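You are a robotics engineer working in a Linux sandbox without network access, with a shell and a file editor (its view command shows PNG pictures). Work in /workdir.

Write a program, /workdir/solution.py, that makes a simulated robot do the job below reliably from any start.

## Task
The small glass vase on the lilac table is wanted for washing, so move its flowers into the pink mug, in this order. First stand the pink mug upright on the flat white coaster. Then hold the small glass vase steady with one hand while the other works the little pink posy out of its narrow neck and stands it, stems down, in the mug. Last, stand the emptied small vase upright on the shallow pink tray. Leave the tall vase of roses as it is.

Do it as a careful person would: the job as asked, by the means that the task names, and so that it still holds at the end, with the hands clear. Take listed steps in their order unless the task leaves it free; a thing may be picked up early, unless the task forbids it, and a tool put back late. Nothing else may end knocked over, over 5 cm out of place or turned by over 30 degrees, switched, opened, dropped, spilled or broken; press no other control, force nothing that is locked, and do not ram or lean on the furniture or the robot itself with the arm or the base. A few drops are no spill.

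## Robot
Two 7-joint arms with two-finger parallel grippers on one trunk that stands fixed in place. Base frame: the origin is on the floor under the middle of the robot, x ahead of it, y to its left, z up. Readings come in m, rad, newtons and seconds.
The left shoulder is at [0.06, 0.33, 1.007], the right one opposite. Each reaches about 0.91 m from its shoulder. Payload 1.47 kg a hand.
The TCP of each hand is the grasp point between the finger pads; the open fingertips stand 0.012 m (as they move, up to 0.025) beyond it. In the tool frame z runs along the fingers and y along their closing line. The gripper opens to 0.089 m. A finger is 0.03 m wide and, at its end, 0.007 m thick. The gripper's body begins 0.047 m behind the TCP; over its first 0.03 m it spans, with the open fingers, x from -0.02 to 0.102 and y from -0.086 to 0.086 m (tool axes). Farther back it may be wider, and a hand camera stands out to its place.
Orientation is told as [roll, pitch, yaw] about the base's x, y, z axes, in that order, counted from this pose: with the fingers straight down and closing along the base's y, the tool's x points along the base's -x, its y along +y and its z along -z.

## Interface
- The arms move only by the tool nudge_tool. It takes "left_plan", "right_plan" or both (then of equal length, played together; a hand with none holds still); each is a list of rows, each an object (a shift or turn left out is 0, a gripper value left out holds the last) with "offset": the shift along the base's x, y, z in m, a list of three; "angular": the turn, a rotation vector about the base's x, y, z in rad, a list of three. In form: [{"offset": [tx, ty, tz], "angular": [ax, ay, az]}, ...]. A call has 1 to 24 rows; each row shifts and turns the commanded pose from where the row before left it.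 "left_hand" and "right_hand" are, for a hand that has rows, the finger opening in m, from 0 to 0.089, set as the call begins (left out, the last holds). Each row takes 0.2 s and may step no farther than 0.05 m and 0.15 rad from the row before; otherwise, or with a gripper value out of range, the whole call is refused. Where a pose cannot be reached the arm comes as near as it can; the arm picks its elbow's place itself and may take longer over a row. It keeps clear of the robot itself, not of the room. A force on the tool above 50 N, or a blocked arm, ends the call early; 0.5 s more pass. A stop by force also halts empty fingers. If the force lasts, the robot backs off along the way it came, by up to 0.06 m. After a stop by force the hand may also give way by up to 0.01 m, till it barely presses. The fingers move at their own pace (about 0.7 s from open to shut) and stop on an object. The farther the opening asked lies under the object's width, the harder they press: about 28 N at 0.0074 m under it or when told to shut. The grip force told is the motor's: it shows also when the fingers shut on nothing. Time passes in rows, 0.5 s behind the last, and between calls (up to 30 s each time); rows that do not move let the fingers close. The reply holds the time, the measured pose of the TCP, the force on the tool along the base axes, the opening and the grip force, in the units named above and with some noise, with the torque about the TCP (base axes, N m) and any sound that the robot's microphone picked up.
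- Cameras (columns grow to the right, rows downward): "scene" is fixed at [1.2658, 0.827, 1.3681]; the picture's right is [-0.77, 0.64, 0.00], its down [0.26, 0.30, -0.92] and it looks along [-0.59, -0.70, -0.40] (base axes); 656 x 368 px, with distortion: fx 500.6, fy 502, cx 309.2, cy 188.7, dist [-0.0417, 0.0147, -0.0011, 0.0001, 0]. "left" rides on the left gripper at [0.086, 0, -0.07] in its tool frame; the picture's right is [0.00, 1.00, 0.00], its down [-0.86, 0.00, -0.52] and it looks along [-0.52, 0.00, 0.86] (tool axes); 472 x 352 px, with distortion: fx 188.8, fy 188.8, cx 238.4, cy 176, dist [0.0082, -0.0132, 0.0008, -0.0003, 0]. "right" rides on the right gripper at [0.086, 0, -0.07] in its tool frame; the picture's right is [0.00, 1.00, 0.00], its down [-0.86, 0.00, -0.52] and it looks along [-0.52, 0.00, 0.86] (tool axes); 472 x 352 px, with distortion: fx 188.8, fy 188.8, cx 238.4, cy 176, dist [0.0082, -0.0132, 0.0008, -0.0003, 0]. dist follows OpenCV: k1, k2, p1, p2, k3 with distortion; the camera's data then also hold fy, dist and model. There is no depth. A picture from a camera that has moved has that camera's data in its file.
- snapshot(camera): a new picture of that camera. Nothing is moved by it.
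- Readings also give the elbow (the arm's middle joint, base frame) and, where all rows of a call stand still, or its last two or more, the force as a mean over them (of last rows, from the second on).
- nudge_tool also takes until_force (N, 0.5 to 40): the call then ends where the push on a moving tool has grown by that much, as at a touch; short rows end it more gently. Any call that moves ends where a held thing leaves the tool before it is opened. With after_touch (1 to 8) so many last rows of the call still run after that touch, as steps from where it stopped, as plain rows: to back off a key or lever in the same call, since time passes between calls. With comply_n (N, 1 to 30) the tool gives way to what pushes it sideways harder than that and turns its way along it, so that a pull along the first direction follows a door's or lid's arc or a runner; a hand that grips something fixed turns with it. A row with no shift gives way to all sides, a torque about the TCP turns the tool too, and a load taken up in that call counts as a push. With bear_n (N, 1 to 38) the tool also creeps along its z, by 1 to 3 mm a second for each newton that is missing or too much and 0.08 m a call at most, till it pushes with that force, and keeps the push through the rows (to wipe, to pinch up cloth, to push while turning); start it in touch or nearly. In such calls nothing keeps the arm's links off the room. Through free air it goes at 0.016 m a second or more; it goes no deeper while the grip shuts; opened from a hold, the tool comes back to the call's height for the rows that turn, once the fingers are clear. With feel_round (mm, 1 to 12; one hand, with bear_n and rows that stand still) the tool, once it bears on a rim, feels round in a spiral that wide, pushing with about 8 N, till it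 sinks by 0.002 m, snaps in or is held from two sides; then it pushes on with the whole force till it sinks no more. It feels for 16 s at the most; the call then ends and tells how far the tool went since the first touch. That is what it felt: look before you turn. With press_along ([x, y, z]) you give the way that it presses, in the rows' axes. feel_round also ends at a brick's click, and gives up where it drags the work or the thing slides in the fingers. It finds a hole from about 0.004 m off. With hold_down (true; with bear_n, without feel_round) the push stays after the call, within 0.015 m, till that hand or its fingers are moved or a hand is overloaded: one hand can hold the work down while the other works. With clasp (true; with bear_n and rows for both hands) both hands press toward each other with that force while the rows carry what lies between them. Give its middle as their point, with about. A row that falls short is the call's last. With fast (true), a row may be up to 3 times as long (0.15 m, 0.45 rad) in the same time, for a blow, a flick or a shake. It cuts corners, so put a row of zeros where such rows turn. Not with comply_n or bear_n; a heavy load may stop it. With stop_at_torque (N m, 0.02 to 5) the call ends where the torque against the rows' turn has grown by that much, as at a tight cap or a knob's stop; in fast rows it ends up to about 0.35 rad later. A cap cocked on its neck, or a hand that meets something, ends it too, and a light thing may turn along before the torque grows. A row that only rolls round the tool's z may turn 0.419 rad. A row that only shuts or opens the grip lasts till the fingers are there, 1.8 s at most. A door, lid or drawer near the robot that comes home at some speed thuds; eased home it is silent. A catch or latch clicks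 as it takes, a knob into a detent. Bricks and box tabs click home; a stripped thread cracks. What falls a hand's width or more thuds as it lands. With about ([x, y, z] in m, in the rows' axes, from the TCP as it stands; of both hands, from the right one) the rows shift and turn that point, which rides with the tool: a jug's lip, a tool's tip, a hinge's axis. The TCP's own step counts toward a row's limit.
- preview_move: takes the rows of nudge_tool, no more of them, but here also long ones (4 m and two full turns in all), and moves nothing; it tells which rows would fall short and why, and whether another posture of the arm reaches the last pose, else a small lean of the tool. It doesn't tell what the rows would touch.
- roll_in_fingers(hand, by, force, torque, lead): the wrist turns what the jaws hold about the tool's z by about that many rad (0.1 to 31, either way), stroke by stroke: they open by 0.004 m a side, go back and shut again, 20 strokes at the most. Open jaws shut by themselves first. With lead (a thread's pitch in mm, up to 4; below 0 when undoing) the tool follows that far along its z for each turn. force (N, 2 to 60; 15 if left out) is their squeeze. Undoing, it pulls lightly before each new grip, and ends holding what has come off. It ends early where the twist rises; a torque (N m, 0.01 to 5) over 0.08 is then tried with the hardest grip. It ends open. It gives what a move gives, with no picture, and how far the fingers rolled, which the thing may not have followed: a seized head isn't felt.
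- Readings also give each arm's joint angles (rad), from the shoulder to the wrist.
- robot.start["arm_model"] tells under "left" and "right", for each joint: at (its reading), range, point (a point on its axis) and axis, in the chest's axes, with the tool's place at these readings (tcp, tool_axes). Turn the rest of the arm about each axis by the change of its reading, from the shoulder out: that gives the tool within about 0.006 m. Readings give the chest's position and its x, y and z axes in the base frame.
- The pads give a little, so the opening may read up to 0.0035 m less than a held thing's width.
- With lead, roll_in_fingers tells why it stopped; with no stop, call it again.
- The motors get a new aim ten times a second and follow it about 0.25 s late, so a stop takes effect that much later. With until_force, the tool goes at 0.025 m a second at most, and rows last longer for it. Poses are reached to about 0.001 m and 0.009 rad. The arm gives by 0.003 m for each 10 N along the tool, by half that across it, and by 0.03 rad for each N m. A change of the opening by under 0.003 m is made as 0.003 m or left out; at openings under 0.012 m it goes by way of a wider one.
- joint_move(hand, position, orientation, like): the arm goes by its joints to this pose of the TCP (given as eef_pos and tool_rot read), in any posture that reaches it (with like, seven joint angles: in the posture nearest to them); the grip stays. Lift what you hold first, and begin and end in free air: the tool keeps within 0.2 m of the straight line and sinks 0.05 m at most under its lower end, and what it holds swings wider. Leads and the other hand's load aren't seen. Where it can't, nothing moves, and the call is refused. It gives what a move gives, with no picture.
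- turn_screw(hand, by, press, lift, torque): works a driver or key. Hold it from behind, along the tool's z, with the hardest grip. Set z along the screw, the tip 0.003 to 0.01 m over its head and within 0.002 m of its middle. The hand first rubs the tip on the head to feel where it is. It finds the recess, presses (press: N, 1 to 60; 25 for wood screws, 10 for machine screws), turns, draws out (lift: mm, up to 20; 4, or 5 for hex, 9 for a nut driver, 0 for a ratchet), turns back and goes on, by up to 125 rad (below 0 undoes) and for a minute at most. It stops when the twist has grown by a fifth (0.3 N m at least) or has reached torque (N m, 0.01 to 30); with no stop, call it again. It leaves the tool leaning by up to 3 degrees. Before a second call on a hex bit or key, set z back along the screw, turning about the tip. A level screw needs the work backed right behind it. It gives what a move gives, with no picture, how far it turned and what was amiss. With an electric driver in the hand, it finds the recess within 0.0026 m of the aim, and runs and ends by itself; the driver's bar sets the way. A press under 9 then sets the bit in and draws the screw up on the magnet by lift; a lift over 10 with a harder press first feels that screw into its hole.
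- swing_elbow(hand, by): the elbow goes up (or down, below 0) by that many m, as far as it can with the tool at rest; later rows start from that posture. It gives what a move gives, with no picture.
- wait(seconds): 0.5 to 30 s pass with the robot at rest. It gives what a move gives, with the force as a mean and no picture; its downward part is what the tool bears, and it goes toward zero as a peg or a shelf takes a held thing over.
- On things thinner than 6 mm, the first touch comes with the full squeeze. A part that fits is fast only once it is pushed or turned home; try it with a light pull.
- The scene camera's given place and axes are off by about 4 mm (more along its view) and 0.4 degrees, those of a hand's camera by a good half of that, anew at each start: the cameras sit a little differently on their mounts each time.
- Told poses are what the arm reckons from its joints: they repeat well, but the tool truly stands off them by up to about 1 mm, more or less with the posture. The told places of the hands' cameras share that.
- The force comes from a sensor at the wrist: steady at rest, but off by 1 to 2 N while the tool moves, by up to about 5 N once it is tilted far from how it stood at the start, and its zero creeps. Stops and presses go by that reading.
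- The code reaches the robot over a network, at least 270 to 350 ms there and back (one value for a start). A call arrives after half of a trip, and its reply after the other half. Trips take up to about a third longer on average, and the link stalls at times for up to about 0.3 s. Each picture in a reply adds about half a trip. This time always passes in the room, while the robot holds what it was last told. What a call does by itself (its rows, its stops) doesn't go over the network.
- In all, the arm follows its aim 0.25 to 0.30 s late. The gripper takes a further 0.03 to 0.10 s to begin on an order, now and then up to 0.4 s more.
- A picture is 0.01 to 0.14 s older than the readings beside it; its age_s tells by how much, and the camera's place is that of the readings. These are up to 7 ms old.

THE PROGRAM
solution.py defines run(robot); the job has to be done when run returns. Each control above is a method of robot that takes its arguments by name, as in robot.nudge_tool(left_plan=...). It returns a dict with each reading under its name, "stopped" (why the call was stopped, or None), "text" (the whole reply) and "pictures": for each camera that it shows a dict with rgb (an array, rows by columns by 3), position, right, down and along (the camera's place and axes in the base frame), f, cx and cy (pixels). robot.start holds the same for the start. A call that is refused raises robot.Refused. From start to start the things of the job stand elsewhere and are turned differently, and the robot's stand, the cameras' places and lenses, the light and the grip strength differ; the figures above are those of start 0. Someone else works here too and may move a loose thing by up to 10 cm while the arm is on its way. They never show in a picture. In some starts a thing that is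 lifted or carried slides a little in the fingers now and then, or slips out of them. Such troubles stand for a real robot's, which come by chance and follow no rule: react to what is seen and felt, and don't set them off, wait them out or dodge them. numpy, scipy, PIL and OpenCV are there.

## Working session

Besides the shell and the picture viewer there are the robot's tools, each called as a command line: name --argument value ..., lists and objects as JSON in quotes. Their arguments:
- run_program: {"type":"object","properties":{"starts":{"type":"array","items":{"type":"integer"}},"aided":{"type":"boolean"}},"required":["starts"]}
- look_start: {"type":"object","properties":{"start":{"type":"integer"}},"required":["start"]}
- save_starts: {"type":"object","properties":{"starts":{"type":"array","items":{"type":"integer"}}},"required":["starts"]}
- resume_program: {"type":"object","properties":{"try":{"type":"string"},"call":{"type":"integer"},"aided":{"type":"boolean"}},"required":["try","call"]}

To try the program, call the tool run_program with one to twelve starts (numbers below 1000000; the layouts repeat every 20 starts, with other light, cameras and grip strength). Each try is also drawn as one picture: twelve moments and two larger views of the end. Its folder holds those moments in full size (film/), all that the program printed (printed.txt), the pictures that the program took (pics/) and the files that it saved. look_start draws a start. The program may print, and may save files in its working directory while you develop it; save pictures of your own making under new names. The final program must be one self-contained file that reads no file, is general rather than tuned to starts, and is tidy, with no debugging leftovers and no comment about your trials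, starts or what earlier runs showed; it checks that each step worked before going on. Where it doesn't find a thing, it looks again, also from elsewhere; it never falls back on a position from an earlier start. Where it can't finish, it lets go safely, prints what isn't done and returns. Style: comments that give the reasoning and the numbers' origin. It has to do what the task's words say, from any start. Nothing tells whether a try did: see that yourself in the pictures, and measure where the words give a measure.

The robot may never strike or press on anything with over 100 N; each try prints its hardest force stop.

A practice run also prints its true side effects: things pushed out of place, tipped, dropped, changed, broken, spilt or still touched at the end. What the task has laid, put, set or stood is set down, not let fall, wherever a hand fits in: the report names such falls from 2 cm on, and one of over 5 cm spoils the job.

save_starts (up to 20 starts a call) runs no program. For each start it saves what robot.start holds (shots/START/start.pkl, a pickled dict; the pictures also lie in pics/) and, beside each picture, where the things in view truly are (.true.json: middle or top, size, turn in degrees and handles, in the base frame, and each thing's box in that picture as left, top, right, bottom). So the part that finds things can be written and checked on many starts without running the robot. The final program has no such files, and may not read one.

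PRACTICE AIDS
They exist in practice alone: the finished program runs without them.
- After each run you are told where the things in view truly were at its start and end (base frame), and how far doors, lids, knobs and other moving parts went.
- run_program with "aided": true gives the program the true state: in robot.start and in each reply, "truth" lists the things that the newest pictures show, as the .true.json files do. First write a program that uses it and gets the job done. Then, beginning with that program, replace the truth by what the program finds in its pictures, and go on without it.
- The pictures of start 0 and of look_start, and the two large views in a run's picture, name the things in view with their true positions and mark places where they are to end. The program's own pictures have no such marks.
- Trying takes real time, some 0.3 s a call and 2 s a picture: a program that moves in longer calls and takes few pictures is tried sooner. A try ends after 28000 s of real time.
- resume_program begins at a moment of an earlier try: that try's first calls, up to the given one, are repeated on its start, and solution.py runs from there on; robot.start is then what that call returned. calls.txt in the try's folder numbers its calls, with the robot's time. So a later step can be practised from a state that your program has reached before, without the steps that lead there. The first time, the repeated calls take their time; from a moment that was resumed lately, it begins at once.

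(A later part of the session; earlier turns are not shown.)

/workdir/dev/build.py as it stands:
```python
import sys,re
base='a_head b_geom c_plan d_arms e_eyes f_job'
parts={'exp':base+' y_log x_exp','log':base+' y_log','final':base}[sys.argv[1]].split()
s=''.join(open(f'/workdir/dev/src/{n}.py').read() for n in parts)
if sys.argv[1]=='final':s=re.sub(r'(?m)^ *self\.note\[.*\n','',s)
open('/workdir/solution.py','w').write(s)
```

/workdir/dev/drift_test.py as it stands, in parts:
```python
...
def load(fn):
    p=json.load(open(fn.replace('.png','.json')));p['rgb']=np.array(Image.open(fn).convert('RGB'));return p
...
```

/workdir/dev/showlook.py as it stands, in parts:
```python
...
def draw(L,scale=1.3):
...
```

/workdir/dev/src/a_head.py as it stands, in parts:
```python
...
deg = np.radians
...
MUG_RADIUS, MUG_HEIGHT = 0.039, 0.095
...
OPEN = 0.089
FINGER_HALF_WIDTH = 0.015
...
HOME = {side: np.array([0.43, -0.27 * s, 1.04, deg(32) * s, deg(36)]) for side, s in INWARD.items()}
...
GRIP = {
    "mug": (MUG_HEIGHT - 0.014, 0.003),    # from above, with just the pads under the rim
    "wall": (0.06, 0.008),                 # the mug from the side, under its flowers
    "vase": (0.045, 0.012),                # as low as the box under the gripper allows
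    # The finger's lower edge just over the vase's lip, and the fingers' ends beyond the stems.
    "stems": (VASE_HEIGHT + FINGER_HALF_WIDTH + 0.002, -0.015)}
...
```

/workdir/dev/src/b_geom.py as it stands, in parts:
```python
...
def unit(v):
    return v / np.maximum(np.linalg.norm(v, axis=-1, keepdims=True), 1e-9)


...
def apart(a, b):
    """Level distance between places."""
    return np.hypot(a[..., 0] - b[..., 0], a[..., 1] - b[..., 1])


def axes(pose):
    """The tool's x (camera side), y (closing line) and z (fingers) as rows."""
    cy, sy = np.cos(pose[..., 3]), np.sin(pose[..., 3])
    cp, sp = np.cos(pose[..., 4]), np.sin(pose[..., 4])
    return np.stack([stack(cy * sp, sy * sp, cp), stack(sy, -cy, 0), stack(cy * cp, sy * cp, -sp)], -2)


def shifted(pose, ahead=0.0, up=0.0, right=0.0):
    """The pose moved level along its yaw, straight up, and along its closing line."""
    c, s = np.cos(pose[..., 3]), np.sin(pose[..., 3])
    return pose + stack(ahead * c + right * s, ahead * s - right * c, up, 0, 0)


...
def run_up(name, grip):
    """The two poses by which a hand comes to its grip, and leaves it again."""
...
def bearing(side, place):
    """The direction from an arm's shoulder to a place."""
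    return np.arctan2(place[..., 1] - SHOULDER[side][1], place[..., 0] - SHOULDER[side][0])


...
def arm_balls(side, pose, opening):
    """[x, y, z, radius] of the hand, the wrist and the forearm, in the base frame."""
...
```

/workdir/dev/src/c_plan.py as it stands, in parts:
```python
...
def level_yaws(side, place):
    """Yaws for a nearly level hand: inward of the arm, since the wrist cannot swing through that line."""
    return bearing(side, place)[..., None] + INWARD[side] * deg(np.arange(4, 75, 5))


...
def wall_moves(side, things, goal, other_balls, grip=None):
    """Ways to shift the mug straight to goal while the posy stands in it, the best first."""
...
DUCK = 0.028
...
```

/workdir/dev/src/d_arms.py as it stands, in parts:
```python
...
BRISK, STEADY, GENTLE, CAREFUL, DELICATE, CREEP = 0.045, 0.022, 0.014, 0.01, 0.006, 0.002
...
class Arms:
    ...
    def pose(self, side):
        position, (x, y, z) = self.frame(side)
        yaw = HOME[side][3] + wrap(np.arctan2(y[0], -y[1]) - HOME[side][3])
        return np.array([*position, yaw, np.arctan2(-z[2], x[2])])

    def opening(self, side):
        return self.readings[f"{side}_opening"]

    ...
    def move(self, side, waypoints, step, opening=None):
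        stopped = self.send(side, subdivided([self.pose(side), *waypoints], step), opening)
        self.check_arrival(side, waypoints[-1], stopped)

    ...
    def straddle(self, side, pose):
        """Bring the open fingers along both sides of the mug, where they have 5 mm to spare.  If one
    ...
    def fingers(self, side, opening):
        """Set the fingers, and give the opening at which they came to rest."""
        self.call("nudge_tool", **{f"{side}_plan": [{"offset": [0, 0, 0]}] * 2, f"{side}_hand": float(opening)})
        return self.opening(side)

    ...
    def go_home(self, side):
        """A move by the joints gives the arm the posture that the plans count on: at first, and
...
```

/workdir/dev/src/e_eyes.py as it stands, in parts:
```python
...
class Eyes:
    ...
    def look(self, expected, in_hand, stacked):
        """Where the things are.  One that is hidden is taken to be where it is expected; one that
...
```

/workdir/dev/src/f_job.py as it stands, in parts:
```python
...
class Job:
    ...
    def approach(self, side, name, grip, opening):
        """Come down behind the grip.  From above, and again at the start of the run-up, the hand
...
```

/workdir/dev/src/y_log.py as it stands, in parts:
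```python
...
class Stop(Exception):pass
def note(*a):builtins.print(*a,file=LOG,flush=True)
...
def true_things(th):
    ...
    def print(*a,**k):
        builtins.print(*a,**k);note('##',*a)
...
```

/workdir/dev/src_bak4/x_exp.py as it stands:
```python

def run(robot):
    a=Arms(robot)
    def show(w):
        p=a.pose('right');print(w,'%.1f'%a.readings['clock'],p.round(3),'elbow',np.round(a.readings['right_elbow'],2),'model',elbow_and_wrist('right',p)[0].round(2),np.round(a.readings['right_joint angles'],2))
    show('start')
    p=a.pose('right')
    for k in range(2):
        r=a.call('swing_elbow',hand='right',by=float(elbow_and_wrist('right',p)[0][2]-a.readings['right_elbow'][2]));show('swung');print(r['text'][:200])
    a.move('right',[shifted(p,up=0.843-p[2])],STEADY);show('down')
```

```bash
cd /workdir/dev; export OMP_NUM_THREADS=1; cat > off210.py <<'EOF'
import json,glob,numpy as np
from PIL import Image
src=''.join(open(f'/workdir/dev/src/{n}.py').read() for n in 'a_head b_geom c_plan d_arms e_eyes'.split())
exec(src)
D='/workdir/runs/052_start210/pics/'
def pic(n,c):
    p=json.load(open(D+f'{n:03d}_{c}.json'));p['rgb']=np.array(Image.open(D+f'{n:03d}_{c}.png').convert('RGB'));return p
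def pose_of(p):
    r,d,a=map(np.array,(p['right'],p['down'],p['along']))
    x=unit(-0.86*d-0.52*a);z=unit(-0.52*d+0.86*a);y=r
    tcp=np.array(p['position'])-0.086*x+0.07*z
    return np.array([*tcp,np.arctan2(y[0],-y[1]),np.arctan2(-z[2],x[2])])
class FA:
    def __init__(s,n):
        s.p={c:pic(n+i,c) for i,c in enumerate(('scene','left','right'))}
    def call(s,c,camera):return {'pictures':{camera:s.p[camera]}}
    def balls(s,side):return arm_balls(side,pose_of(s.p[side]),OPEN)
def show(t):return ' '.join('%s(%.0f %.0f %.0f %.0f°)'%(n,*(1000*p[:3]),np.degrees(p[3])) for n,p in t.items())
if __name__=='__main__':
    e=Eyes(FA(4));e.note={}
    t=e.look({},set(),False);print(4,show(t),e.shifts)
    for n in (80,87,91,106,117,128,133,141,146,150):
        a=FA(n);print(n,'right',np.round(pose_of(a.p['right']),3),'left',np.round(pose_of(a.p['left']),3))
EOF
python off210.py
```

```text
4 heads(753 -61 875 0°) mug(539 -44 761 -80°) vase(748 -59 761 0°) tray(649 118 761 90°) coaster(873 -127 761 52°) {'scene': array([ 0.99110701, -0.82001378])}
80 right [ 0.865 -0.134  0.848  0.596  0.785] left [ 0.429  0.269  1.039 -0.56   0.621]
87 right [ 0.864 -0.135  0.848  0.596  0.785] left [ 0.75   0.16   0.993 -1.196  0.125]
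91 right [ 0.865 -0.135  0.848  0.596  0.785] left [ 0.751  0.158  0.83  -1.197  0.113]
106 right [ 0.743  0.005  0.843  1.01  -0.002] left [ 0.781  0.089  0.804 -1.196  0.124]
117 right [ 0.871 -0.119  0.957  0.763  0.001] left [ 0.781  0.089  0.804 -1.196  0.125]
128 right [ 0.431 -0.27   1.041  0.558  0.63 ] left [ 0.781  0.089  0.803 -1.195  0.124]
133 right [ 0.431 -0.27   1.041  0.558  0.63 ] left [ 0.646  0.133  0.84  -1.462  0.128]
141 right [ 0.431 -0.27   1.041  0.558  0.63 ] left [ 0.429  0.269  1.04  -0.567  0.628]
146 right [ 8.090e-01 -1.540e-01  1.001e+00  6.030e-01 -1.000e-03] left [ 0.43   0.27   1.04  -0.567  0.628]
150 right [ 0.43  -0.271  1.041  0.558  0.625] left [ 0.43   0.269  1.04  -0.567  0.628]
```

```bash
cd /workdir/dev; export OMP_NUM_THREADS=1; cat > off210b.py <<'EOF'
exec(open('off210.py').read().split("if __name__")[0])
e=Eyes(FA(4));e.note={}
t=e.look({},set(),False)
t['mug']=np.array([0.867,-0.133,0.765,deg(45)]);t['vase']=np.array([0.785,0.078,0.761,0]);t['heads']=np.array([0.785,0.078,0.875,0])
for n,hand in ((106,{'vase'}),(117,{'vase','heads'}),(128,{'vase'}),(133,{'vase'}),(141,set()),(146,set()),(150,set()),(153,set())):
    e.arms=FA(n);e.note={}
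    if n==117:t['heads']=np.array([0.877,-0.113,0.986,0])
    if n==128:t['heads']=np.array([0.877,-0.113,0.885,0])
    if n==133:t['vase']=np.array([0.647,0.12,0.795,0])
    t={**t,**e.look(t,hand,True)};print(n,show(t),e.note.get('mug'))
    if n>=141:
        goal=np.array([0.862,-0.138,0.765,0])
        print('   ways',len(list(wall_moves('right',t,goal,e.arms.balls('left')))))
EOF
python off210b.py
python - <<'EOF'
import cv2,numpy as np
D='/workdir/runs/052_start210/pics/'
ims=[cv2.imread(D+f) for f in('146_scene.png','147_left.png','148_right.png')]
h=max(i.shape[0] for i in ims)
cv2.imwrite('/workdir/dev/v.png',np.hstack([np.pad(i,((0,h-i.shape[0]),(0,0),(0,0))) for i in ims]))
EOF
```

```text
106 heads(780 78 875 0°) mug(876 -114 765 41°) vase(785 78 761 0°) tray(654 122 761 91°) coaster(882 -108 761 52°) [np.float64(0.6589735609200216), np.float64(1.0588235294117647), 'G', np.float64(0.8887711412766401)]
117 heads(877 -113 986 0°) mug(886 -110 765 37°) vase(785 78 761 0°) tray(655 121 761 91°) coaster(892 -104 761 52°) [np.float64(1.2072974960588474), np.float64(1.4705882352941178)]
128 heads(876 -113 885 0°) mug(885 -102 765 37°) vase(785 78 761 0°) tray(648 122 761 90°) coaster(891 -96 761 52°) [np.float64(1.2090067295097529), np.float64(1.441176470588235)]
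133 heads(877 -114 885 0°) mug(886 -101 765 37°) vase(647 120 795 0°) tray(648 120 761 91°) coaster(891 -95 761 52°) [np.float64(1.2743872499935485), np.float64(1.5003007045852645)]
141 heads(876 -114 885 0°) mug(886 -101 765 33°) vase(647 113 764 0°) tray(649 119 761 90°) coaster(892 -95 761 52°) [np.float64(1.1297644191991312), np.float64(1.5)]
   ways 4
146 heads(877 -108 885 0°) mug(887 -102 765 -55°) vase(648 113 764 0°) tray(649 118 761 90°) coaster(893 -96 761 52°) [np.float64(0.8595374170988602), np.float64(1.0)]
   ways 0
150 heads(876 -113 885 0°) mug(886 -101 765 -63°) vase(647 113 764 0°) tray(649 118 761 90°) coaster(892 -95 761 52°) [np.float64(1.1268267646498213), np.float64(1.5)]
   ways 0
153 heads(876 -113 885 0°) mug(886 -101 765 -63°) vase(647 113 764 0°) tray(649 118 761 90°) coaster(892 -95 761 52°) [np.float64(1.1537613701648293), np.float64(1.5)]
   ways 0
```

View /workdir/dev/v.png

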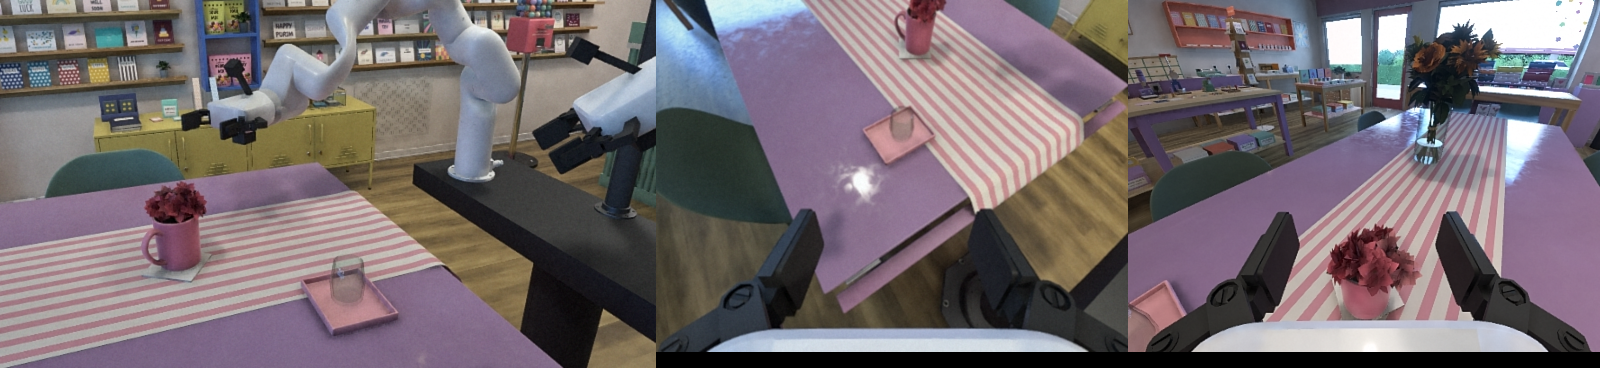

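```bash
cd /workdir; cat runs/048_start201/printed.txt; ls runs/048_start201/pics | tail -30 | tr '\n' ' '; tail -32 runs/048_start201/calls.txt; cat dev/src/x_exp.py; cat dev/key.sh; cat dev/ed.py; cat dev/regress.py; ls runs | wc -l; ls runs/*/looks.pkl | wc -l
```

```text
Not done: the posy is not in the mug.
056_right.json 056_right.png 061_right.json 061_right.png 065_scene.json 065_scene.png 066_left.json 066_left.png 067_right.json 067_right.png 068_right.json 068_right.png 077_scene.json 077_scene.png 078_left.json 078_left.png 079_right.json 079_right.png 083_scene.json 083_scene.png 084_left.json 084_left.png 085_right.json 085_right.png 092_scene.json 092_scene.png 093_left.json 093_left.png 094_right.json 094_right.png 49 68.4 s snapshot
50 72.3 s nudge_tool
51 74.4 s nudge_tool
52 76.8 s nudge_tool
53 77.2 s snapshot
54 81.2 s nudge_tool
55 84.7 s nudge_tool
56 85.0 s snapshot
57 85.6 s snapshot
58 86.1 s snapshot
59 87.0 s snapshot
60 90.0 s nudge_tool
61 91.8 s nudge_tool
62 93.4 s nudge_tool
63 95.6 s nudge_tool
64 98.7 s nudge_tool
65 101.5 s nudge_tool
66 101.8 s snapshot
67 102.3 s snapshot
68 102.9 s snapshot
69 103.8 s preview_move
70 108.3 s nudge_tool
71 108.6 s snapshot
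72 109.1 s snapshot
73 109.7 s snapshot
74 113.4 s nudge_tool
75 115.1 s nudge_tool
76 118.1 s nudge_tool
77 121.6 s nudge_tool
78 121.9 s snapshot
79 122.5 s snapshot
80 123.0 s snapshot

def stand_posy_in_mug(job):
    A=job.arms;R=A.pose('right')
    def show(w):
        A.call('snapshot',camera='left')
        T=true_things(TH);t=TH['pink posy'];a=deg(t['yaw']);M=axes(R)[[2,1],:2]
        c=np.array(t['centre']);h=M@(A.pose('right')[:2]-T['mug'][:2])*1000;q=M@(c[:2]-0.006*np.array([np.cos(a),np.sin(a)])-T['mug'][:2])*1000
        note('## %-6s hand(%.0f %.0f z%.0f o%.0f) posy(%.0f %.0f z%.0f t%d)'%(w,*h,1000*A.pose('right')[2],1000*A.opening('right'),*q,1000*c[2],t['tilt']))
    show('start')
    for o in (0.055,OPEN):A.fingers('right',o);show('open')
    A.straddle('right',shifted(R,up=-DUCK));show('duck')
    for k in range(2):
        if TH['pink posy']['tilt']<20:break
        A.move('right',[shifted(R,up=.002)],CAREFUL);show('rise')
        A.fingers('right',0.);show('shut')
        for o in (0.055,OPEN):A.fingers('right',o);show('open')
        A.straddle('right',shifted(R,up=-DUCK));show('duck')
    A.move('right',[shifted(A.pose('right'),ahead=-.095)],CAREFUL);show('back')
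def _run(robot):
    job=Job(robot);stand_posy_in_mug(job)
#!/bin/bash
# key lines of the logs of a run number
for d in $(ls -d /workdir/runs/$1*|sort -V); do echo "== $(basename $d)"; grep -E "${2:-^##|^END|refuses}" $d/log.txt | sed -E 's/ (coa|mug)\[[^]]*\] y-?[0-9]+ t[01]\b//g' | cut -c1-${3:-200}; done
def sub(fn,*pairs):
    s=open(fn).read()
    for a,b in pairs:
        assert s.count(a)==1,(fn,a,s.count(a));s=s.replace(a,b)
    open(fn,'w').write(s)
def between(fn,a,b,new):
    s=open(fn).read();i=s.index(a);j=s.index(b,i);open(fn,'w').write(s[:i]+new+s[j:])
import glob,time
exec(open('showlook.py').read().split("if __name__")[0])
def one(f):
    out=[];E=[]
    for i,L in enumerate(pickle.load(open(f,'rb'))[:22]):
        if len(sys.argv)>2 and not L['stacked']:continue
        e=eyes_of(L);t=time.time();got=e.look(L['expected'],L['in_hand'],L['stacked']);t=time.time()-t
        T=true_things(L['truth']);s=''
        for n in NAMES:
            if n in L['in_hand']:continue
            if n not in got:s+=' %s MISSING'%n;continue
            d=1000*apart(got[n],T[n]);E.append((n,d))
            if d>(30 if n=='heads' else 12):s+=' %s %.0f(was %.0f)'%(n,d,1000*apart(L['got'].get(n,T[n]+1),T[n]))
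        if s:out.append('%s:%d%s %.1fs'%(f.split('/')[-2],i,s,t))
    return out,E
if __name__=='__main__':
    from multiprocessing import Pool
    E=[]
    for o,e in Pool(2).imap(one,sorted(glob.glob('/workdir/runs/%s_*/looks.pkl'%sys.argv[1]))):
        E+=e
        for l in o:print(l)
    for n in NAMES:print(n,np.percentile([d for m,d in E if m==n],[50,90,100]).round(1))
174
144
```

View /workdir/runs/048_start201/film.png

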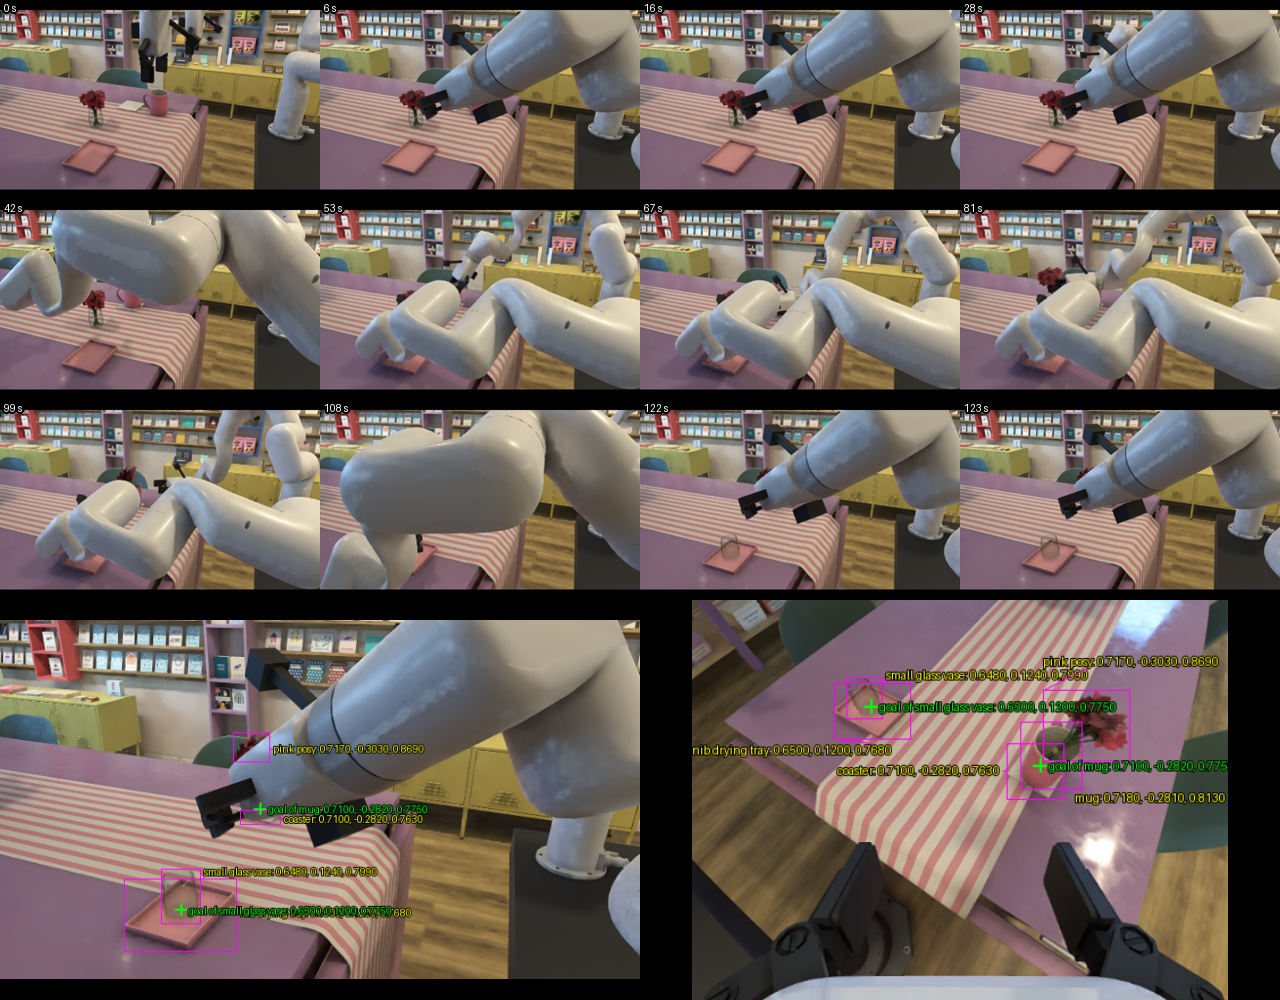

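```bash
cd /workdir/runs; for d in $(ls -d * | sort -V); do [ -f $d/log.txt ] && grep -H '^END' $d/log.txt; done | sed 's#/log.txt:END##' | tail -110; grep -l "slide_coaster_back" */log.txt | tr '\n' ' '
```

```text
024_start28 coaster drift 0 mug-coa 263 posy tilt 0 posy-mug 235 vase-tray 206 vase tilt 0
024_start29 coaster drift 0 mug-coa 368 posy tilt 0 posy-mug 276 vase-tray 207 vase tilt 0
024_start32 coaster drift 0 mug-coa 136 posy tilt 0 posy-mug 272 vase-tray 206 vase tilt 0
024_start33 coaster drift 0 mug-coa 171 posy tilt 0 posy-mug 288 vase-tray 206 vase tilt 0
024_start36 coaster drift 0 mug-coa 211 posy tilt 0 posy-mug 162 vase-tray 206 vase tilt 0
024_start38 coaster drift 0 mug-coa 238 posy tilt 0 posy-mug 261 vase-tray 206 vase tilt 0
024_start40 coaster drift 0 mug-coa 168 posy tilt 0 posy-mug 167 vase-tray 206 vase tilt 0
024_start43 coaster drift 0 mug-coa 323 posy tilt 0 posy-mug 311 vase-tray 206 vase tilt 0
025_start21 coaster drift 2 mug-coa 9 posy tilt 4 posy-mug 13 vase-tray 0 vase tilt 1
025_start25 coaster drift 6 mug-coa 10 posy tilt 6 posy-mug 23 vase-tray 1 vase tilt 1
025_start26 coaster drift 72 mug-coa 8 posy tilt 5 posy-mug 23 vase-tray 1 vase tilt 1
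025_start27 coaster drift 2 mug-coa 8 posy tilt 7 posy-mug 27 vase-tray 0 vase tilt 1
025_start28 coaster drift 0 mug-coa 11 posy tilt 5 posy-mug 24 vase-tray 1 vase tilt 1
025_start29 coaster drift 169 mug-coa 16 posy tilt 21 posy-mug 166 vase-tray 221 vase tilt 0
025_start32 coaster drift 5 mug-coa 9 posy tilt 5 posy-mug 11 vase-tray 0 vase tilt 1
025_start33 coaster drift 255 mug-coa 8 posy tilt 6 posy-mug 12 vase-tray 1 vase tilt 1
025_start36 coaster drift 7 mug-coa 10 posy tilt 4 posy-mug 15 vase-tray 1 vase tilt 1
025_start38 coaster drift 7 mug-coa 9 posy tilt 4 posy-mug 23 vase-tray 0 vase tilt 1
025_start40 coaster drift 36 mug-coa 6 posy tilt 0 posy-mug 248 vase-tray 269 vase tilt 0
025_start43 coaster drift 1 mug-coa 6 posy tilt 3 posy-mug 10 vase-tray 1 vase tilt 1
026_start26 coaster drift 17 mug-coa 9 posy tilt 0 posy-mug 89 vase-tray 206 vase tilt 0
026_start29 coaster drift 1 mug-coa 11 posy tilt 0 posy-mug 112 vase-tray 207 vase tilt 0
026_start32 coaster drift 13 mug-coa 13 posy tilt 0 posy-mug 144 vase-tray 206 vase tilt 0
026_start38 coaster drift 6 mug-coa 7 posy tilt 0 posy-mug 105 vase-tray 206 vase tilt 0
026_start40 coaster drift 115 mug-coa 20 posy tilt 0 posy-mug 299 vase-tray 206 vase tilt 0
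026_start43 coaster drift 85 mug-coa 407 posy tilt 21 posy-mug 249 vase-tray 147 vase tilt 0
027_start45 coaster drift 0 mug-coa 188 posy tilt 0 posy-mug 270 vase-tray 206 vase tilt 0
027_start48 coaster drift 0 mug-coa 4 posy tilt 0 posy-mug 270 vase-tray 181 vase tilt 0
027_start54 coaster drift 0 mug-coa 276 posy tilt 1 posy-mug 274 vase-tray 134 vase tilt 1
028_start45 coaster drift 1 mug-coa 8 posy tilt 6 posy-mug 17 vase-tray 4 vase tilt 1
028_start47 coaster drift 1 mug-coa 9 posy tilt 3 posy-mug 16 vase-tray 3 vase tilt 1
028_start48 coaster drift 6 mug-coa 15 posy tilt 5 posy-mug 9 vase-tray 2 vase tilt 1
028_start54 coaster drift 2 mug-coa 6 posy tilt 5 posy-mug 11 vase-tray 4 vase tilt 1
029_start41 coaster drift 4 mug-coa 10 posy tilt 7 posy-mug 13 vase-tray 3 vase tilt 1
029_start42 coaster drift 58 mug-coa 6 posy tilt 0 posy-mug 347 vase-tray 127 vase tilt 0
029_start44 coaster drift 98 mug-coa 8 posy tilt 45 posy-mug 29 vase-tray 120 vase tilt 0
029_start46 coaster drift 51 mug-coa 5 posy tilt 165 posy-mug 106 vase-tray 144 vase tilt 0
029_start49 coaster drift 183 mug-coa 18 posy tilt 0 posy-mug 164 vase-tray 207 vase tilt 0
029_start50 coaster drift 16 mug-coa 19 posy tilt 4 posy-mug 8 vase-tray 4 vase tilt 1
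029_start51 coaster drift 11 mug-coa 9 posy tilt 3 posy-mug 12 vase-tray 6 vase tilt 1
029_start52 coaster drift 5 mug-coa 14 posy tilt 3 posy-mug 14 vase-tray 12 vase tilt 1
029_start55 coaster drift 18 mug-coa 14 posy tilt 3 posy-mug 14 vase-tray 6 vase tilt 1
029_start56 coaster drift 9 mug-coa 13 posy tilt 5 posy-mug 7 vase-tray 6 vase tilt 1
029_start60 coaster drift 15 mug-coa 12 posy tilt 4 posy-mug 16 vase-tray 12 vase tilt 1
029_start63 coaster drift 26 mug-coa 6 posy tilt 5 posy-mug 21 vase-tray 206 vase tilt 0
030_start44 coaster drift 60 mug-coa 8 posy tilt 2 posy-mug 215 vase-tray 136 vase tilt 2
030_start49 coaster drift 52 mug-coa 9 posy tilt 0 posy-mug 117 vase-tray 201 vase tilt 0
030_start51 coaster drift 60 mug-coa 10 posy tilt 0 posy-mug 259 vase-tray 170 vase tilt 0
030_start55 coaster drift 64 mug-coa 9 posy tilt 2 posy-mug 210 vase-tray 136 vase tilt 2
031_start44 coaster drift 20 mug-coa 11 posy tilt 2 posy-mug 82 vase-tray 206 vase tilt 0
031_start46 coaster drift 68 mug-coa 10 posy tilt 0 posy-mug 187 vase-tray 142 vase tilt 0
031_start49 coaster drift 58 mug-coa 10 posy tilt 20 posy-mug 90 vase-tray 207 vase tilt 0
031_start63 coaster drift 71 mug-coa 12 posy tilt 0 posy-mug 120 vase-tray 199 vase tilt 0
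032_start44 coaster drift 14 mug-coa 2 posy tilt 2 posy-mug 86 vase-tray 206 vase tilt 0
032_start63 coaster drift 41 mug-coa 3 posy tilt 0 posy-mug 138 vase-tray 206 vase tilt 0
033_start62 coaster drift 147 mug-coa 6 posy tilt 0 posy-mug 271 vase-tray 142 vase tilt 0
033_start64 coaster drift 11 mug-coa 2 posy tilt 4 posy-mug 16 vase-tray 3 vase tilt 1
033_start66 coaster drift 25 mug-coa 12 posy tilt 3 posy-mug 15 vase-tray 10 vase tilt 1
033_start69 coaster drift 171 mug-coa 16 posy tilt 20 posy-mug 144 vase-tray 206 vase tilt 0
033_start70 coaster drift 72 mug-coa 8 posy tilt 44 posy-mug 22 vase-tray 147 vase tilt 0
033_start71 coaster drift 20 mug-coa 5 posy tilt 4 posy-mug 15 vase-tray 6 vase tilt 1
033_start73 coaster drift 3 mug-coa 5 posy tilt 3 posy-mug 23 vase-tray 8 vase tilt 1
033_start75 coaster drift 11 mug-coa 7 posy tilt 3 posy-mug 14 vase-tray 2 vase tilt 1
033_start77 coaster drift 142 mug-coa 17 posy tilt 20 posy-mug 319 vase-tray 143 vase tilt 1
033_start78 coaster drift 8 mug-coa 2 posy tilt 5 posy-mug 23 vase-tray 1 vase tilt 1
033_start79 coaster drift 91 mug-coa 3 posy tilt 21 posy-mug 110 vase-tray 158 vase tilt 1
033_start83 coaster drift 16 mug-coa 5 posy tilt 5 posy-mug 25 vase-tray 4 vase tilt 1
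034_start69 coaster drift 22 mug-coa 7 posy tilt 0 posy-mug 122 vase-tray 207 vase tilt 0
034_start83 coaster drift 19 mug-coa 6 posy tilt 0 posy-mug 124 vase-tray 206 vase tilt 0
035_start82 coaster drift 1 mug-coa 11 posy tilt 5 posy-mug 23 vase-tray 14 vase tilt 1
035_start84 coaster drift 14 mug-coa 12 posy tilt 7 posy-mug 22 vase-tray 7 vase tilt 1
035_start86 coaster drift 5 mug-coa 18 posy tilt 4 posy-mug 14 vase-tray 14 vase tilt 1
035_start89 coaster drift 10 mug-coa 11 posy tilt 4 posy-mug 16 vase-tray 5 vase tilt 1
036_start80 coaster drift 5 mug-coa 15 posy tilt 3 posy-mug 22 vase-tray 4 vase tilt 1
036_start90 coaster drift 44 mug-coa 9 posy tilt 167 posy-mug 209 vase-tray 13 vase tilt 1
036_start91 coaster drift 1 mug-coa 12 posy tilt 3 posy-mug 5 vase-tray 3 vase tilt 1
036_start93 coaster drift 1 mug-coa 12 posy tilt 3 posy-mug 18 vase-tray 2 vase tilt 1
036_start94 coaster drift 6 mug-coa 8 posy tilt 4 posy-mug 9 vase-tray 3 vase tilt 1
036_start95 coaster drift 5 mug-coa 12 posy tilt 5 posy-mug 23 vase-tray 6 vase tilt 1
036_start97 coaster drift 1 mug-coa 13 posy tilt 5 posy-mug 22 vase-tray 4 vase tilt 1
036_start99 coaster drift 11 mug-coa 11 posy tilt 4 posy-mug 14 vase-tray 1 vase tilt 1
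038_start81 coaster drift 5 mug-coa 13 posy tilt 5 posy-mug 6 vase-tray 3 vase tilt 1
038_start85 coaster drift 1 mug-coa 14 posy tilt 7 posy-mug 21 vase-tray 11 vase tilt 1
038_start87 coaster drift 1 mug-coa 12 posy tilt 4 posy-mug 24 vase-tray 4 vase tilt 1
038_start88 coaster drift 3 mug-coa 14 posy tilt 6 posy-mug 27 vase-tray 7 vase tilt 1
038_start92 coaster drift 2 mug-coa 17 posy tilt 5 posy-mug 11 vase-tray 14 vase tilt 1
038_start96 coaster drift 4 mug-coa 14 posy tilt 3 posy-mug 12 vase-tray 6 vase tilt 1
038_start98 coaster drift 3 mug-coa 6 posy tilt 4 posy-mug 18 vase-tray 4 vase tilt 1
038_start103 coaster drift 1 mug-coa 13 posy tilt 1 posy-mug 23 vase-tray 6 vase tilt 1
038_start110 coaster drift 11 mug-coa 15 posy tilt 49 posy-mug 31 vase-tray 4 vase tilt 1
038_start114 coaster drift 28 mug-coa 11 posy tilt 6 posy-mug 16 vase-tray 3 vase tilt 1
039_start110 coaster drift 1 mug-coa 16 posy tilt 23 posy-mug 191 vase-tray 143 vase tilt 3
040_start110 coaster drift 0 mug-coa 15 posy tilt 23 posy-mug 194 vase-tray 143 vase tilt 3
041_start110 coaster drift 3 mug-coa 16 posy tilt 23 posy-mug 192 vase-tray 143 vase tilt 3
042_start110 coaster drift 6 mug-coa 15 posy tilt 23 posy-mug 191 vase-tray 143 vase tilt 3
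043_start110 coaster drift 22 mug-coa 16 posy tilt 35 posy-mug 24 vase-tray 143 vase tilt 2
044_start110 coaster drift 25 mug-coa 16 posy tilt 4 posy-mug 16 vase-tray 144 vase tilt 3
045_start110 coaster drift 12 mug-coa 15 posy tilt 126 posy-mug 338 vase-tray 143 vase tilt 4
046_start2 coaster drift 1 mug-coa 398 posy tilt 167 posy-mug 391 vase-tray 206 vase tilt 1
046_start5 coaster drift 0 mug-coa 243 posy tilt 165 posy-mug 524 vase-tray 210 vase tilt 2
046_start7 coaster drift 0 mug-coa 168 posy tilt 13 posy-mug 212 vase-tray 200 vase tilt 14
046_start8 coaster drift 0 mug-coa 263 posy tilt 74 posy-mug 284 vase-tray 204 vase tilt 58
047_start2 coaster drift 0 mug-coa 398 posy tilt 165 posy-mug 165 vase-tray 205 vase tilt 1
047_start5 coaster drift 0 mug-coa 243 posy tilt 17 posy-mug 320 vase-tray 205 vase tilt 8
047_start8 coaster drift 0 mug-coa 263 posy tilt 166 posy-mug 347 vase-tray 205 vase tilt 3
047_start9 coaster drift 0 mug-coa 368 posy tilt 165 posy-mug 520 vase-tray 209 vase tilt 1
047_start14 coaster drift 0 mug-coa 286 posy tilt 31 posy-mug 259 vase-tray 212 vase tilt 10
049_start201 coaster drift 0 mug-coa 11 posy tilt 6 posy-mug 12 vase-tray 206 vase tilt 0
050_start201 coaster drift 0 mug-coa 11 posy tilt 6 posy-mug 12 vase-tray 206 vase tilt 0
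051_start201 coaster drift 1 mug-coa 11 posy tilt 6 posy-mug 17 vase-tray 206 vase tilt 0
029_start50/log.txt 029_start51/log.txt 029_start52/log.txt 029_start55/log.txt 033_start64/log.txt 033_start75/log.txt 038_start110/log.txt 
```

```bash
cd /workdir/dev; export OMP_NUM_THREADS=1; cat > lean.py <<'EOF'
exec(open('showlook.py').read().split("if __name__")[0])
ims=[]
for r in('029_start44','033_start70','038_start110'):
    Ls=pickle.load(open(f'/workdir/runs/{r}/looks.pkl','rb'))
    for i,L in enumerate(Ls):
        t=L['truth'].get('pink posy')
        if t and 30<t['tilt']<70 and 'heads' not in L['in_hand']:
            T=true_things(L['truth']);g=L['got'];d=np.array(t['centre'])-T['mug'][:3]
            h=g.get('heads');m=g['mug']
            print(r,i,t['tilt'],'true dir rel bearing %.0f'%np.degrees(np.arctan2(d[1],d[0])-bearing('right',m)),np.round(d*1000),
              'est',None if h is None else (round(1000*apart(h,m)),round(np.degrees(np.arctan2(*(h-m)[1::-1])-bearing('right',m))),round(1000*(h[2]-m[2]))),'handle %.0f'%np.degrees(m[3]-bearing('right',m)))
            last=L
    ims.append(draw(last,1.0))
cv2.imwrite('v.png',np.vstack(ims))
print(t)
# upright cases
import glob
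E=[]
for f in sorted(glob.glob('/workdir/runs/03[3-8]_*/looks.pkl')):
    L=pickle.load(open(f,'rb'))
    for l in L:
        t=l['truth'].get('pink posy');g=l['got']
        if t and t['tilt']<12 and 'heads' in g and 'mug' in g and 'heads' not in l['in_hand'] and apart(g['heads'],g['mug'])<0.07:E.append(1000*apart(g['heads'],g['mug']))
print(len(E),np.percentile(E,[50,90,99,100]))
EOF
python lean.py
```

```text
029_start44 15 45 true dir rel bearing 14 [23. 18. 93.] est (86, 17, 110) handle 31
029_start44 16 45 true dir rel bearing 14 [23. 18. 93.] est (80, 23, 110) handle 27
033_start70 19 43 true dir rel bearing -47 [ 18. -10. 101.] est (57, -27, 110) handle 8
033_start70 20 44 true dir rel bearing -46 [ 19. -10. 101.] est (57, -31, 110) handle 12
038_start110 16 50 true dir rel bearing -47 [ 26. -16.  96.] est (61, -35, 110) handle 12
038_start110 17 50 true dir rel bearing -47 [ 26. -16.  96.] est (63, -33, 110) handle 12
038_start110 18 50 true dir rel bearing -47 [ 26. -16.  96.] est (63, -36, 110) handle 4
038_start110 19 50 true dir rel bearing -47 [ 26. -16.  96.] est (61, -31, 110) handle 4
038_start110 20 50 true dir rel bearing -47 [ 26. -16.  96.] est (72, -40, 110) handle -0
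038_start110 21 49 true dir rel bearing -44 [ 27. -16.  95.] est (65, -34, 110) handle 6
{'name': 'pink posy', 'centre': [0.899, -0.151, 0.86], 'size': [0.103, 0.105, 0.134], 'yaw': -66.0, 'tilt': 49, 'foot_top_z': [0.764, 0.956]}
96 [11.89134873 29.4006096  52.52194044 53.30209086]
```

View /workdir/dev/v.png

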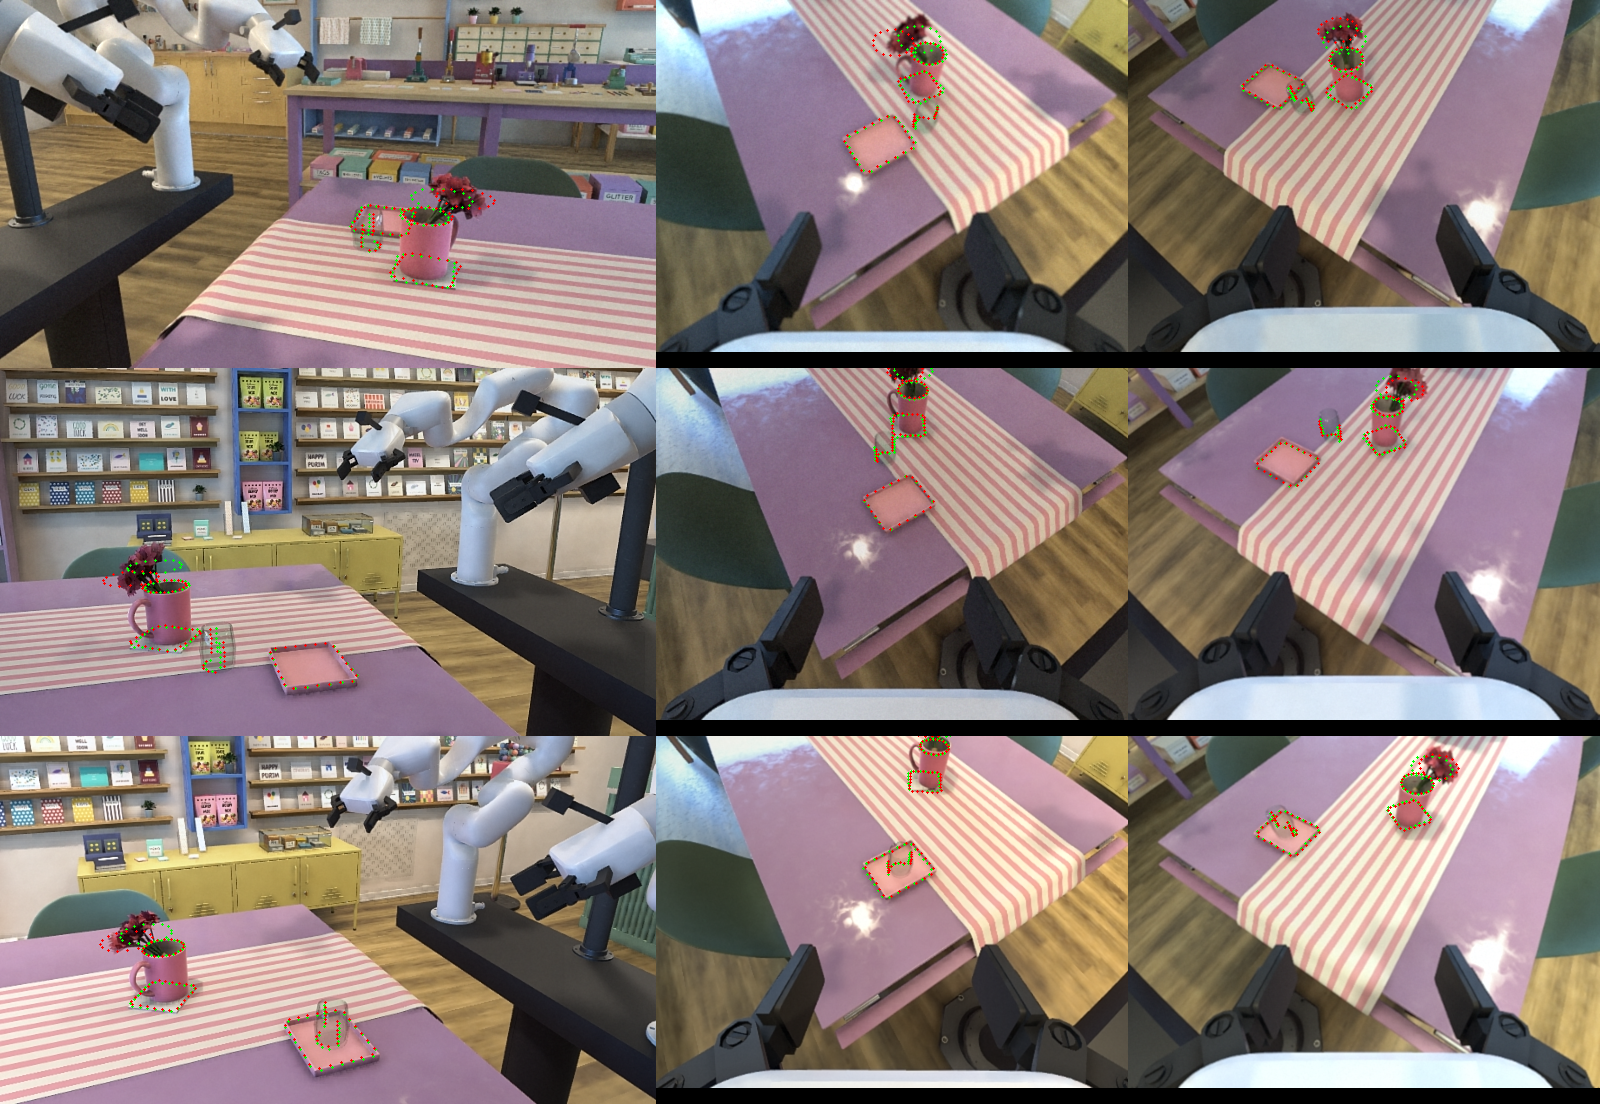

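```bash
cd /workdir/dev; cp -r src src_bak6; for r in 029_start44 033_start70 038_start110; do echo == $r; grep -n -E "release_posy|stand_posy|^look 1[5-9]|^look 2|go_home" ../runs/$r/log.txt | tail -14 | cut -c1-150; tail -2 ../runs/$r/calls.txt; done
cat > src/x_exp.py <<'EOF'

def _run(robot):
    job=Job(robot);A=job.arms
    for side in HOME:A.go_home(side)
    job.look();T=true_things(TH)
    job.things.update(mug=T['mug'],coaster=T['coaster'],vase=T['vase'],tray=T['tray'],heads=T['heads']);job.stacked=True
    things=job.look();mug=things['mug'];m0=T['mug']
    yaws=level_yaws('right',mug);lean=np.arctan2(*(things['heads']-mug)[1::-1])
    ways=list(wall_moves('right',things,mug,A.balls('left')))
    note('## lean',np.degrees(lean),apart(things['heads'],mug),'yaws',[round(np.degrees(w[0][3])) for w in ways])
    grip=min(ways,key=lambda w:abs(np.cos(w[0][3]-lean)))[0]
    def show(w):
        A.call('snapshot',camera='left');A.call('snapshot',camera='scene')
        T=true_things(TH);t=TH['pink posy'];M=axes(grip)[[2,1],:2]
        c=np.array(t['centre']);h=M@(A.pose('right')[:2]-T['mug'][:2])*1000;q=M@(c[:2]-T['mug'][:2])*1000
        note('## %-6s hand(%.0f %.0f z%.0f o%.0f) posy(%.0f %.0f z%.0f t%d) mug moved %.0f'%(w,*h,1000*A.pose('right')[2],1000*A.opening('right'),*q,1000*c[2],t['tilt'],1000*apart(T['mug'],m0)))
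    show('start')
    if TH['pink posy']['tilt']<20:return
    grip=job.approach('right','wall',grip,OPEN)
    A.move('right',run_up('wall',grip),CAREFUL);A.straddle('right',grip);show('at')
    R=shifted(grip,up=MUG_HEIGHT+FINGER_HALF_WIDTH+.002-GRIP['wall'][0])
    A.move('right',[R],DELICATE);show('rise')
    for o in (0.07,0.055,0.04,0.0):A.fingers('right',o);show('shut')
    for o in (0.055,OPEN):A.fingers('right',o);show('open')
    A.straddle('right',shifted(R,up=-DUCK));show('duck')
    A.move('right',[shifted(A.pose('right'),ahead=-.095)],CAREFUL);show('back')
EOF
python build.py exp
```

```text
== 029_start44
55:86 126s stand_posy_in_mug/carry r (744 -33 878 y52 p0) o33 F[0, 0, 0] mug[755 -8 813] y51 t0 coa[749 -19 763] y91 t0 posy[742 -28 876] y-158 t4 REL
56:87 128s stand_posy_in_mug/carry r (736 -42 877 y52 p0) o33 F[0, 0, 0] posy[735 -37 875] y-158 t4 REL(f8 s-1 u-2) t4
57:88 129s stand_posy_in_mug/fingers r (736 -41 876 y52 p0) o55 F[0, 0, 0] posy[743 -37 870] y-164 t2 REL(f12 s7 u-6) t2
58:89 131s stand_posy_in_mug/fingers r (736 -41 876 y52 p0) o89 F[0, 0, 0] posy[753 -48 879] y-173 t13 REL(f9 s22 u3) t13
59:90 133s stand_posy_in_mug/straddle r (736 -41 874 y52 p-0) o89 F[0, 0, 1] STOP:touch posy[753 -45 876] y-176 t13 REL(f11 s20 u2) t13
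60:91 134s stand_posy_in_mug/straddle r (736 -41 876 y52 p0) o89 F[0, 0, 0] REL(f10 s21 u2) t14
61:92 135s stand_posy_in_mug/straddle r (740 -44 874 y52 p-0) o89 F[0, 0, 1] STOP:touch posy[767 -10 860] y82 t44 REL(f38 s3 u-14) t44
62:93 136s stand_posy_in_mug/straddle r (740 -46 875 y52 p-0) o89 F[0, 0, 0] posy[765 -4 858] y8 t46 REL(f44 s-10 u-17) t46
63:94 139s stand_posy_in_mug/straddle r (733 -38 850 y52 p-0) o89 F[0, 0, 0] REL(f42 s1 u8) t45
64:95 142s stand_posy_in_mug/leave r (675 -113 850 y52 p-0) o89 F[0, 0, 0] REL(f137 s0 u8) t45
65:96 145s leave/go_home r (429 -270 1039 y32 p36) o89 F[0, 0, 0]
66:look 15  h 45,41 BAD m 3,2 v* 0,-0 t 2,10 c 2,2 -12°
70:102 154s leave/go_home l (430 270 1041 y-32 p36) o89 F[0, 0, 0]
71:look 16  h 36,45 BAD m 5,4 v 3,2 t 3,3 c 4,4 -12°
104 155.0 s snapshot
105 155.6 s snapshot
== 033_start70
75:look 16  h -1,2 m 2,-2 v* -1,1 t -2,-3 c -2,-3 -9°
80:look 17  h* 2,-0 m 2,-4 v* 1,-1 t -1,-2 c -2,-6 -11°
81:122 166s stand_posy_in_mug/carry r (861 -80 955 y47 p0) o18 F[-1, 0, -1] mug[880 -54 813] y32 t0 coa[871 -60 763] y65 t0 posy[864 -73 960] y-125 t3
82:look 18  h* 2,-1 m 3,-4 v* 1,-0 t -0,-2 c -1,-6 -12°
83:126 171s stand_posy_in_mug/carry r (860 -72 877 y47 p0) o18 F[-1, 0, -1] mug[880 -49 813] y32 t0 coa[871 -55 763] y65 t0 posy[864 -65 882] y-125 t3
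84:127 172s stand_posy_in_mug/carry r (853 -81 878 y47 p0) o18 F[-1, 0, -1] posy[856 -75 883] y-125 t3 REL(f13 s-3 u5) t3
85:128 174s stand_posy_in_mug/fingers r (853 -81 878 y47 p0) o54 F[-1, 0, -1] mug[880 -46 812] y32 t0 posy[855 -77 873] y-111 t5 REL(f10 s-3 u-5) t5
86:129 176s stand_posy_in_mug/fingers r (853 -81 878 y47 p0) o89 F[-1, 0, -1] posy[883 -66 867] y178 t44 REL(f36 s16 u-11) t44
87:130 178s stand_posy_in_mug/straddle r (853 -81 848 y47 p0) o89 F[-1, 0, -1] posy[882 -66 866] y-180 t43 REL(f35 s15 u18) t43
88:131 181s stand_posy_in_mug/leave r (788 -150 848 y47 p-0) o89 F[-1, 0, -1] REL(f130 s15 u18) t43
89:132 185s leave/go_home r (430 -269 1040 y32 p36) o89 F[0, 0, 0]
90:look 19  h 42,-3 BAD m 4,-5 -5° v* 1,-2 t 1,-2 c 0,-6 -12°
94:138 195s leave/go_home l (430 270 1040 y-32 p36) o88 F[0, 0, 0]
95:look 20  h 41,-5 BAD m 5,-3 v 2,-0 t 1,-1 c 1,-4 -12°
140 195.7 s snapshot
141 196.2 s snapshot
== 038_start110
63:look 15  h* -17,-7 m 1,-6 v* -1,3 t -7,-18 BAD c -3,-10
64:100 166s release_posy/carry r (822 -141 877 y43 p0) o15 F[0, 1, 0] mug[852 -110 812] y28 t0 coa[848 -111 763] y58 t0 posy[845 -127 883] y-49 t17 RE
65:101 168s release_posy/fingers r (822 -140 877 y43 p0) o55 F[0, 0, 0] posy[858 -134 861] y-91 t47 REL(f35 s15 u-16) t47
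66:102 170s release_posy/fingers r (822 -140 877 y43 p0) o89 F[0, 0, 1] posy[861 -134 861] y-75 t50 REL(f36 s16 u-16) t50
67:103 172s release_posy/straddle r (822 -140 850 y43 p0) o89 F[0, 0, 0] REL(f35 s16 u11) t49
69:105 178s leave/go_home r (430 -270 1039 y31 p36) o89 F[0, 0, 0]
70:look 16  h 32,-7 BAD m 0,-3 v* -1,3 t 1,1 c -4,-6
72:look 17  h 35,-5 BAD m 2,-1 v* 0,3 t -4,2 c -3,-5
77:118 199s leave/go_home l (430 269 1040 y-32 p36) o89 F[-2, -1, -1]
78:look 18  h 36,-3 BAD m 2,2 -9° v -1,-2 t -3,-5 c -2,-2
80:look 19  h 34,2 BAD m 1,2 -9° v -0,-3 t -2,-5 c -3,-2
82:look 20  h 43,-10 BAD m 4,3 -13° v 0,-4 t -1,-5 c -1,-1
89:137 231s leave/go_home r (431 -270 1040 y32 p36) o89 F[0, 0, 0]
90:look 21  h 35,-7 BAD m 1,1 -10° v -1,-3 t -1,-5 c -3,-4
139 231.8 s snapshot
140 232.4 s snapshot
```

resume_program --try "048_start201" --call 80 --aided true

```text
start 201: the program ran to its end; ended at 175 s after 49 calls; force stops 0; side effects: none; picture: runs/053_start201/film.png
truly, at the start (base frame, m): mug middle [0.584, -0.262, 0.809], turned -1.0 degrees; coaster middle [0.709, -0.283, 0.764], turned -93.0 degrees; small glass vase middle [0.75, -0.06, 0.795], turned -90.0 degrees; pink posy middle [0.75, -0.066, 0.835], turned -90.0 degrees; staff mug top [0.566, -0.262, 0.768], turned -1.0 degrees; nib drying tray middle [0.65, 0.12, 0.768], turned -90.0 degrees
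truly, at the end (base frame, m): mug middle [0.718, -0.281, 0.813], turned 15.0 degrees; coaster middle [0.71, -0.282, 0.763], turned -93.0 degrees; small glass vase middle [0.648, 0.124, 0.799], turned -89.0 degrees; pink posy middle [0.822, -0.516, 0.823], turned -5.0 degrees; staff mug top [0.7, -0.285, 0.772], turned 15.0 degrees; nib drying tray middle [0.65, 0.12, 0.768], turned -91.0 degrees
```

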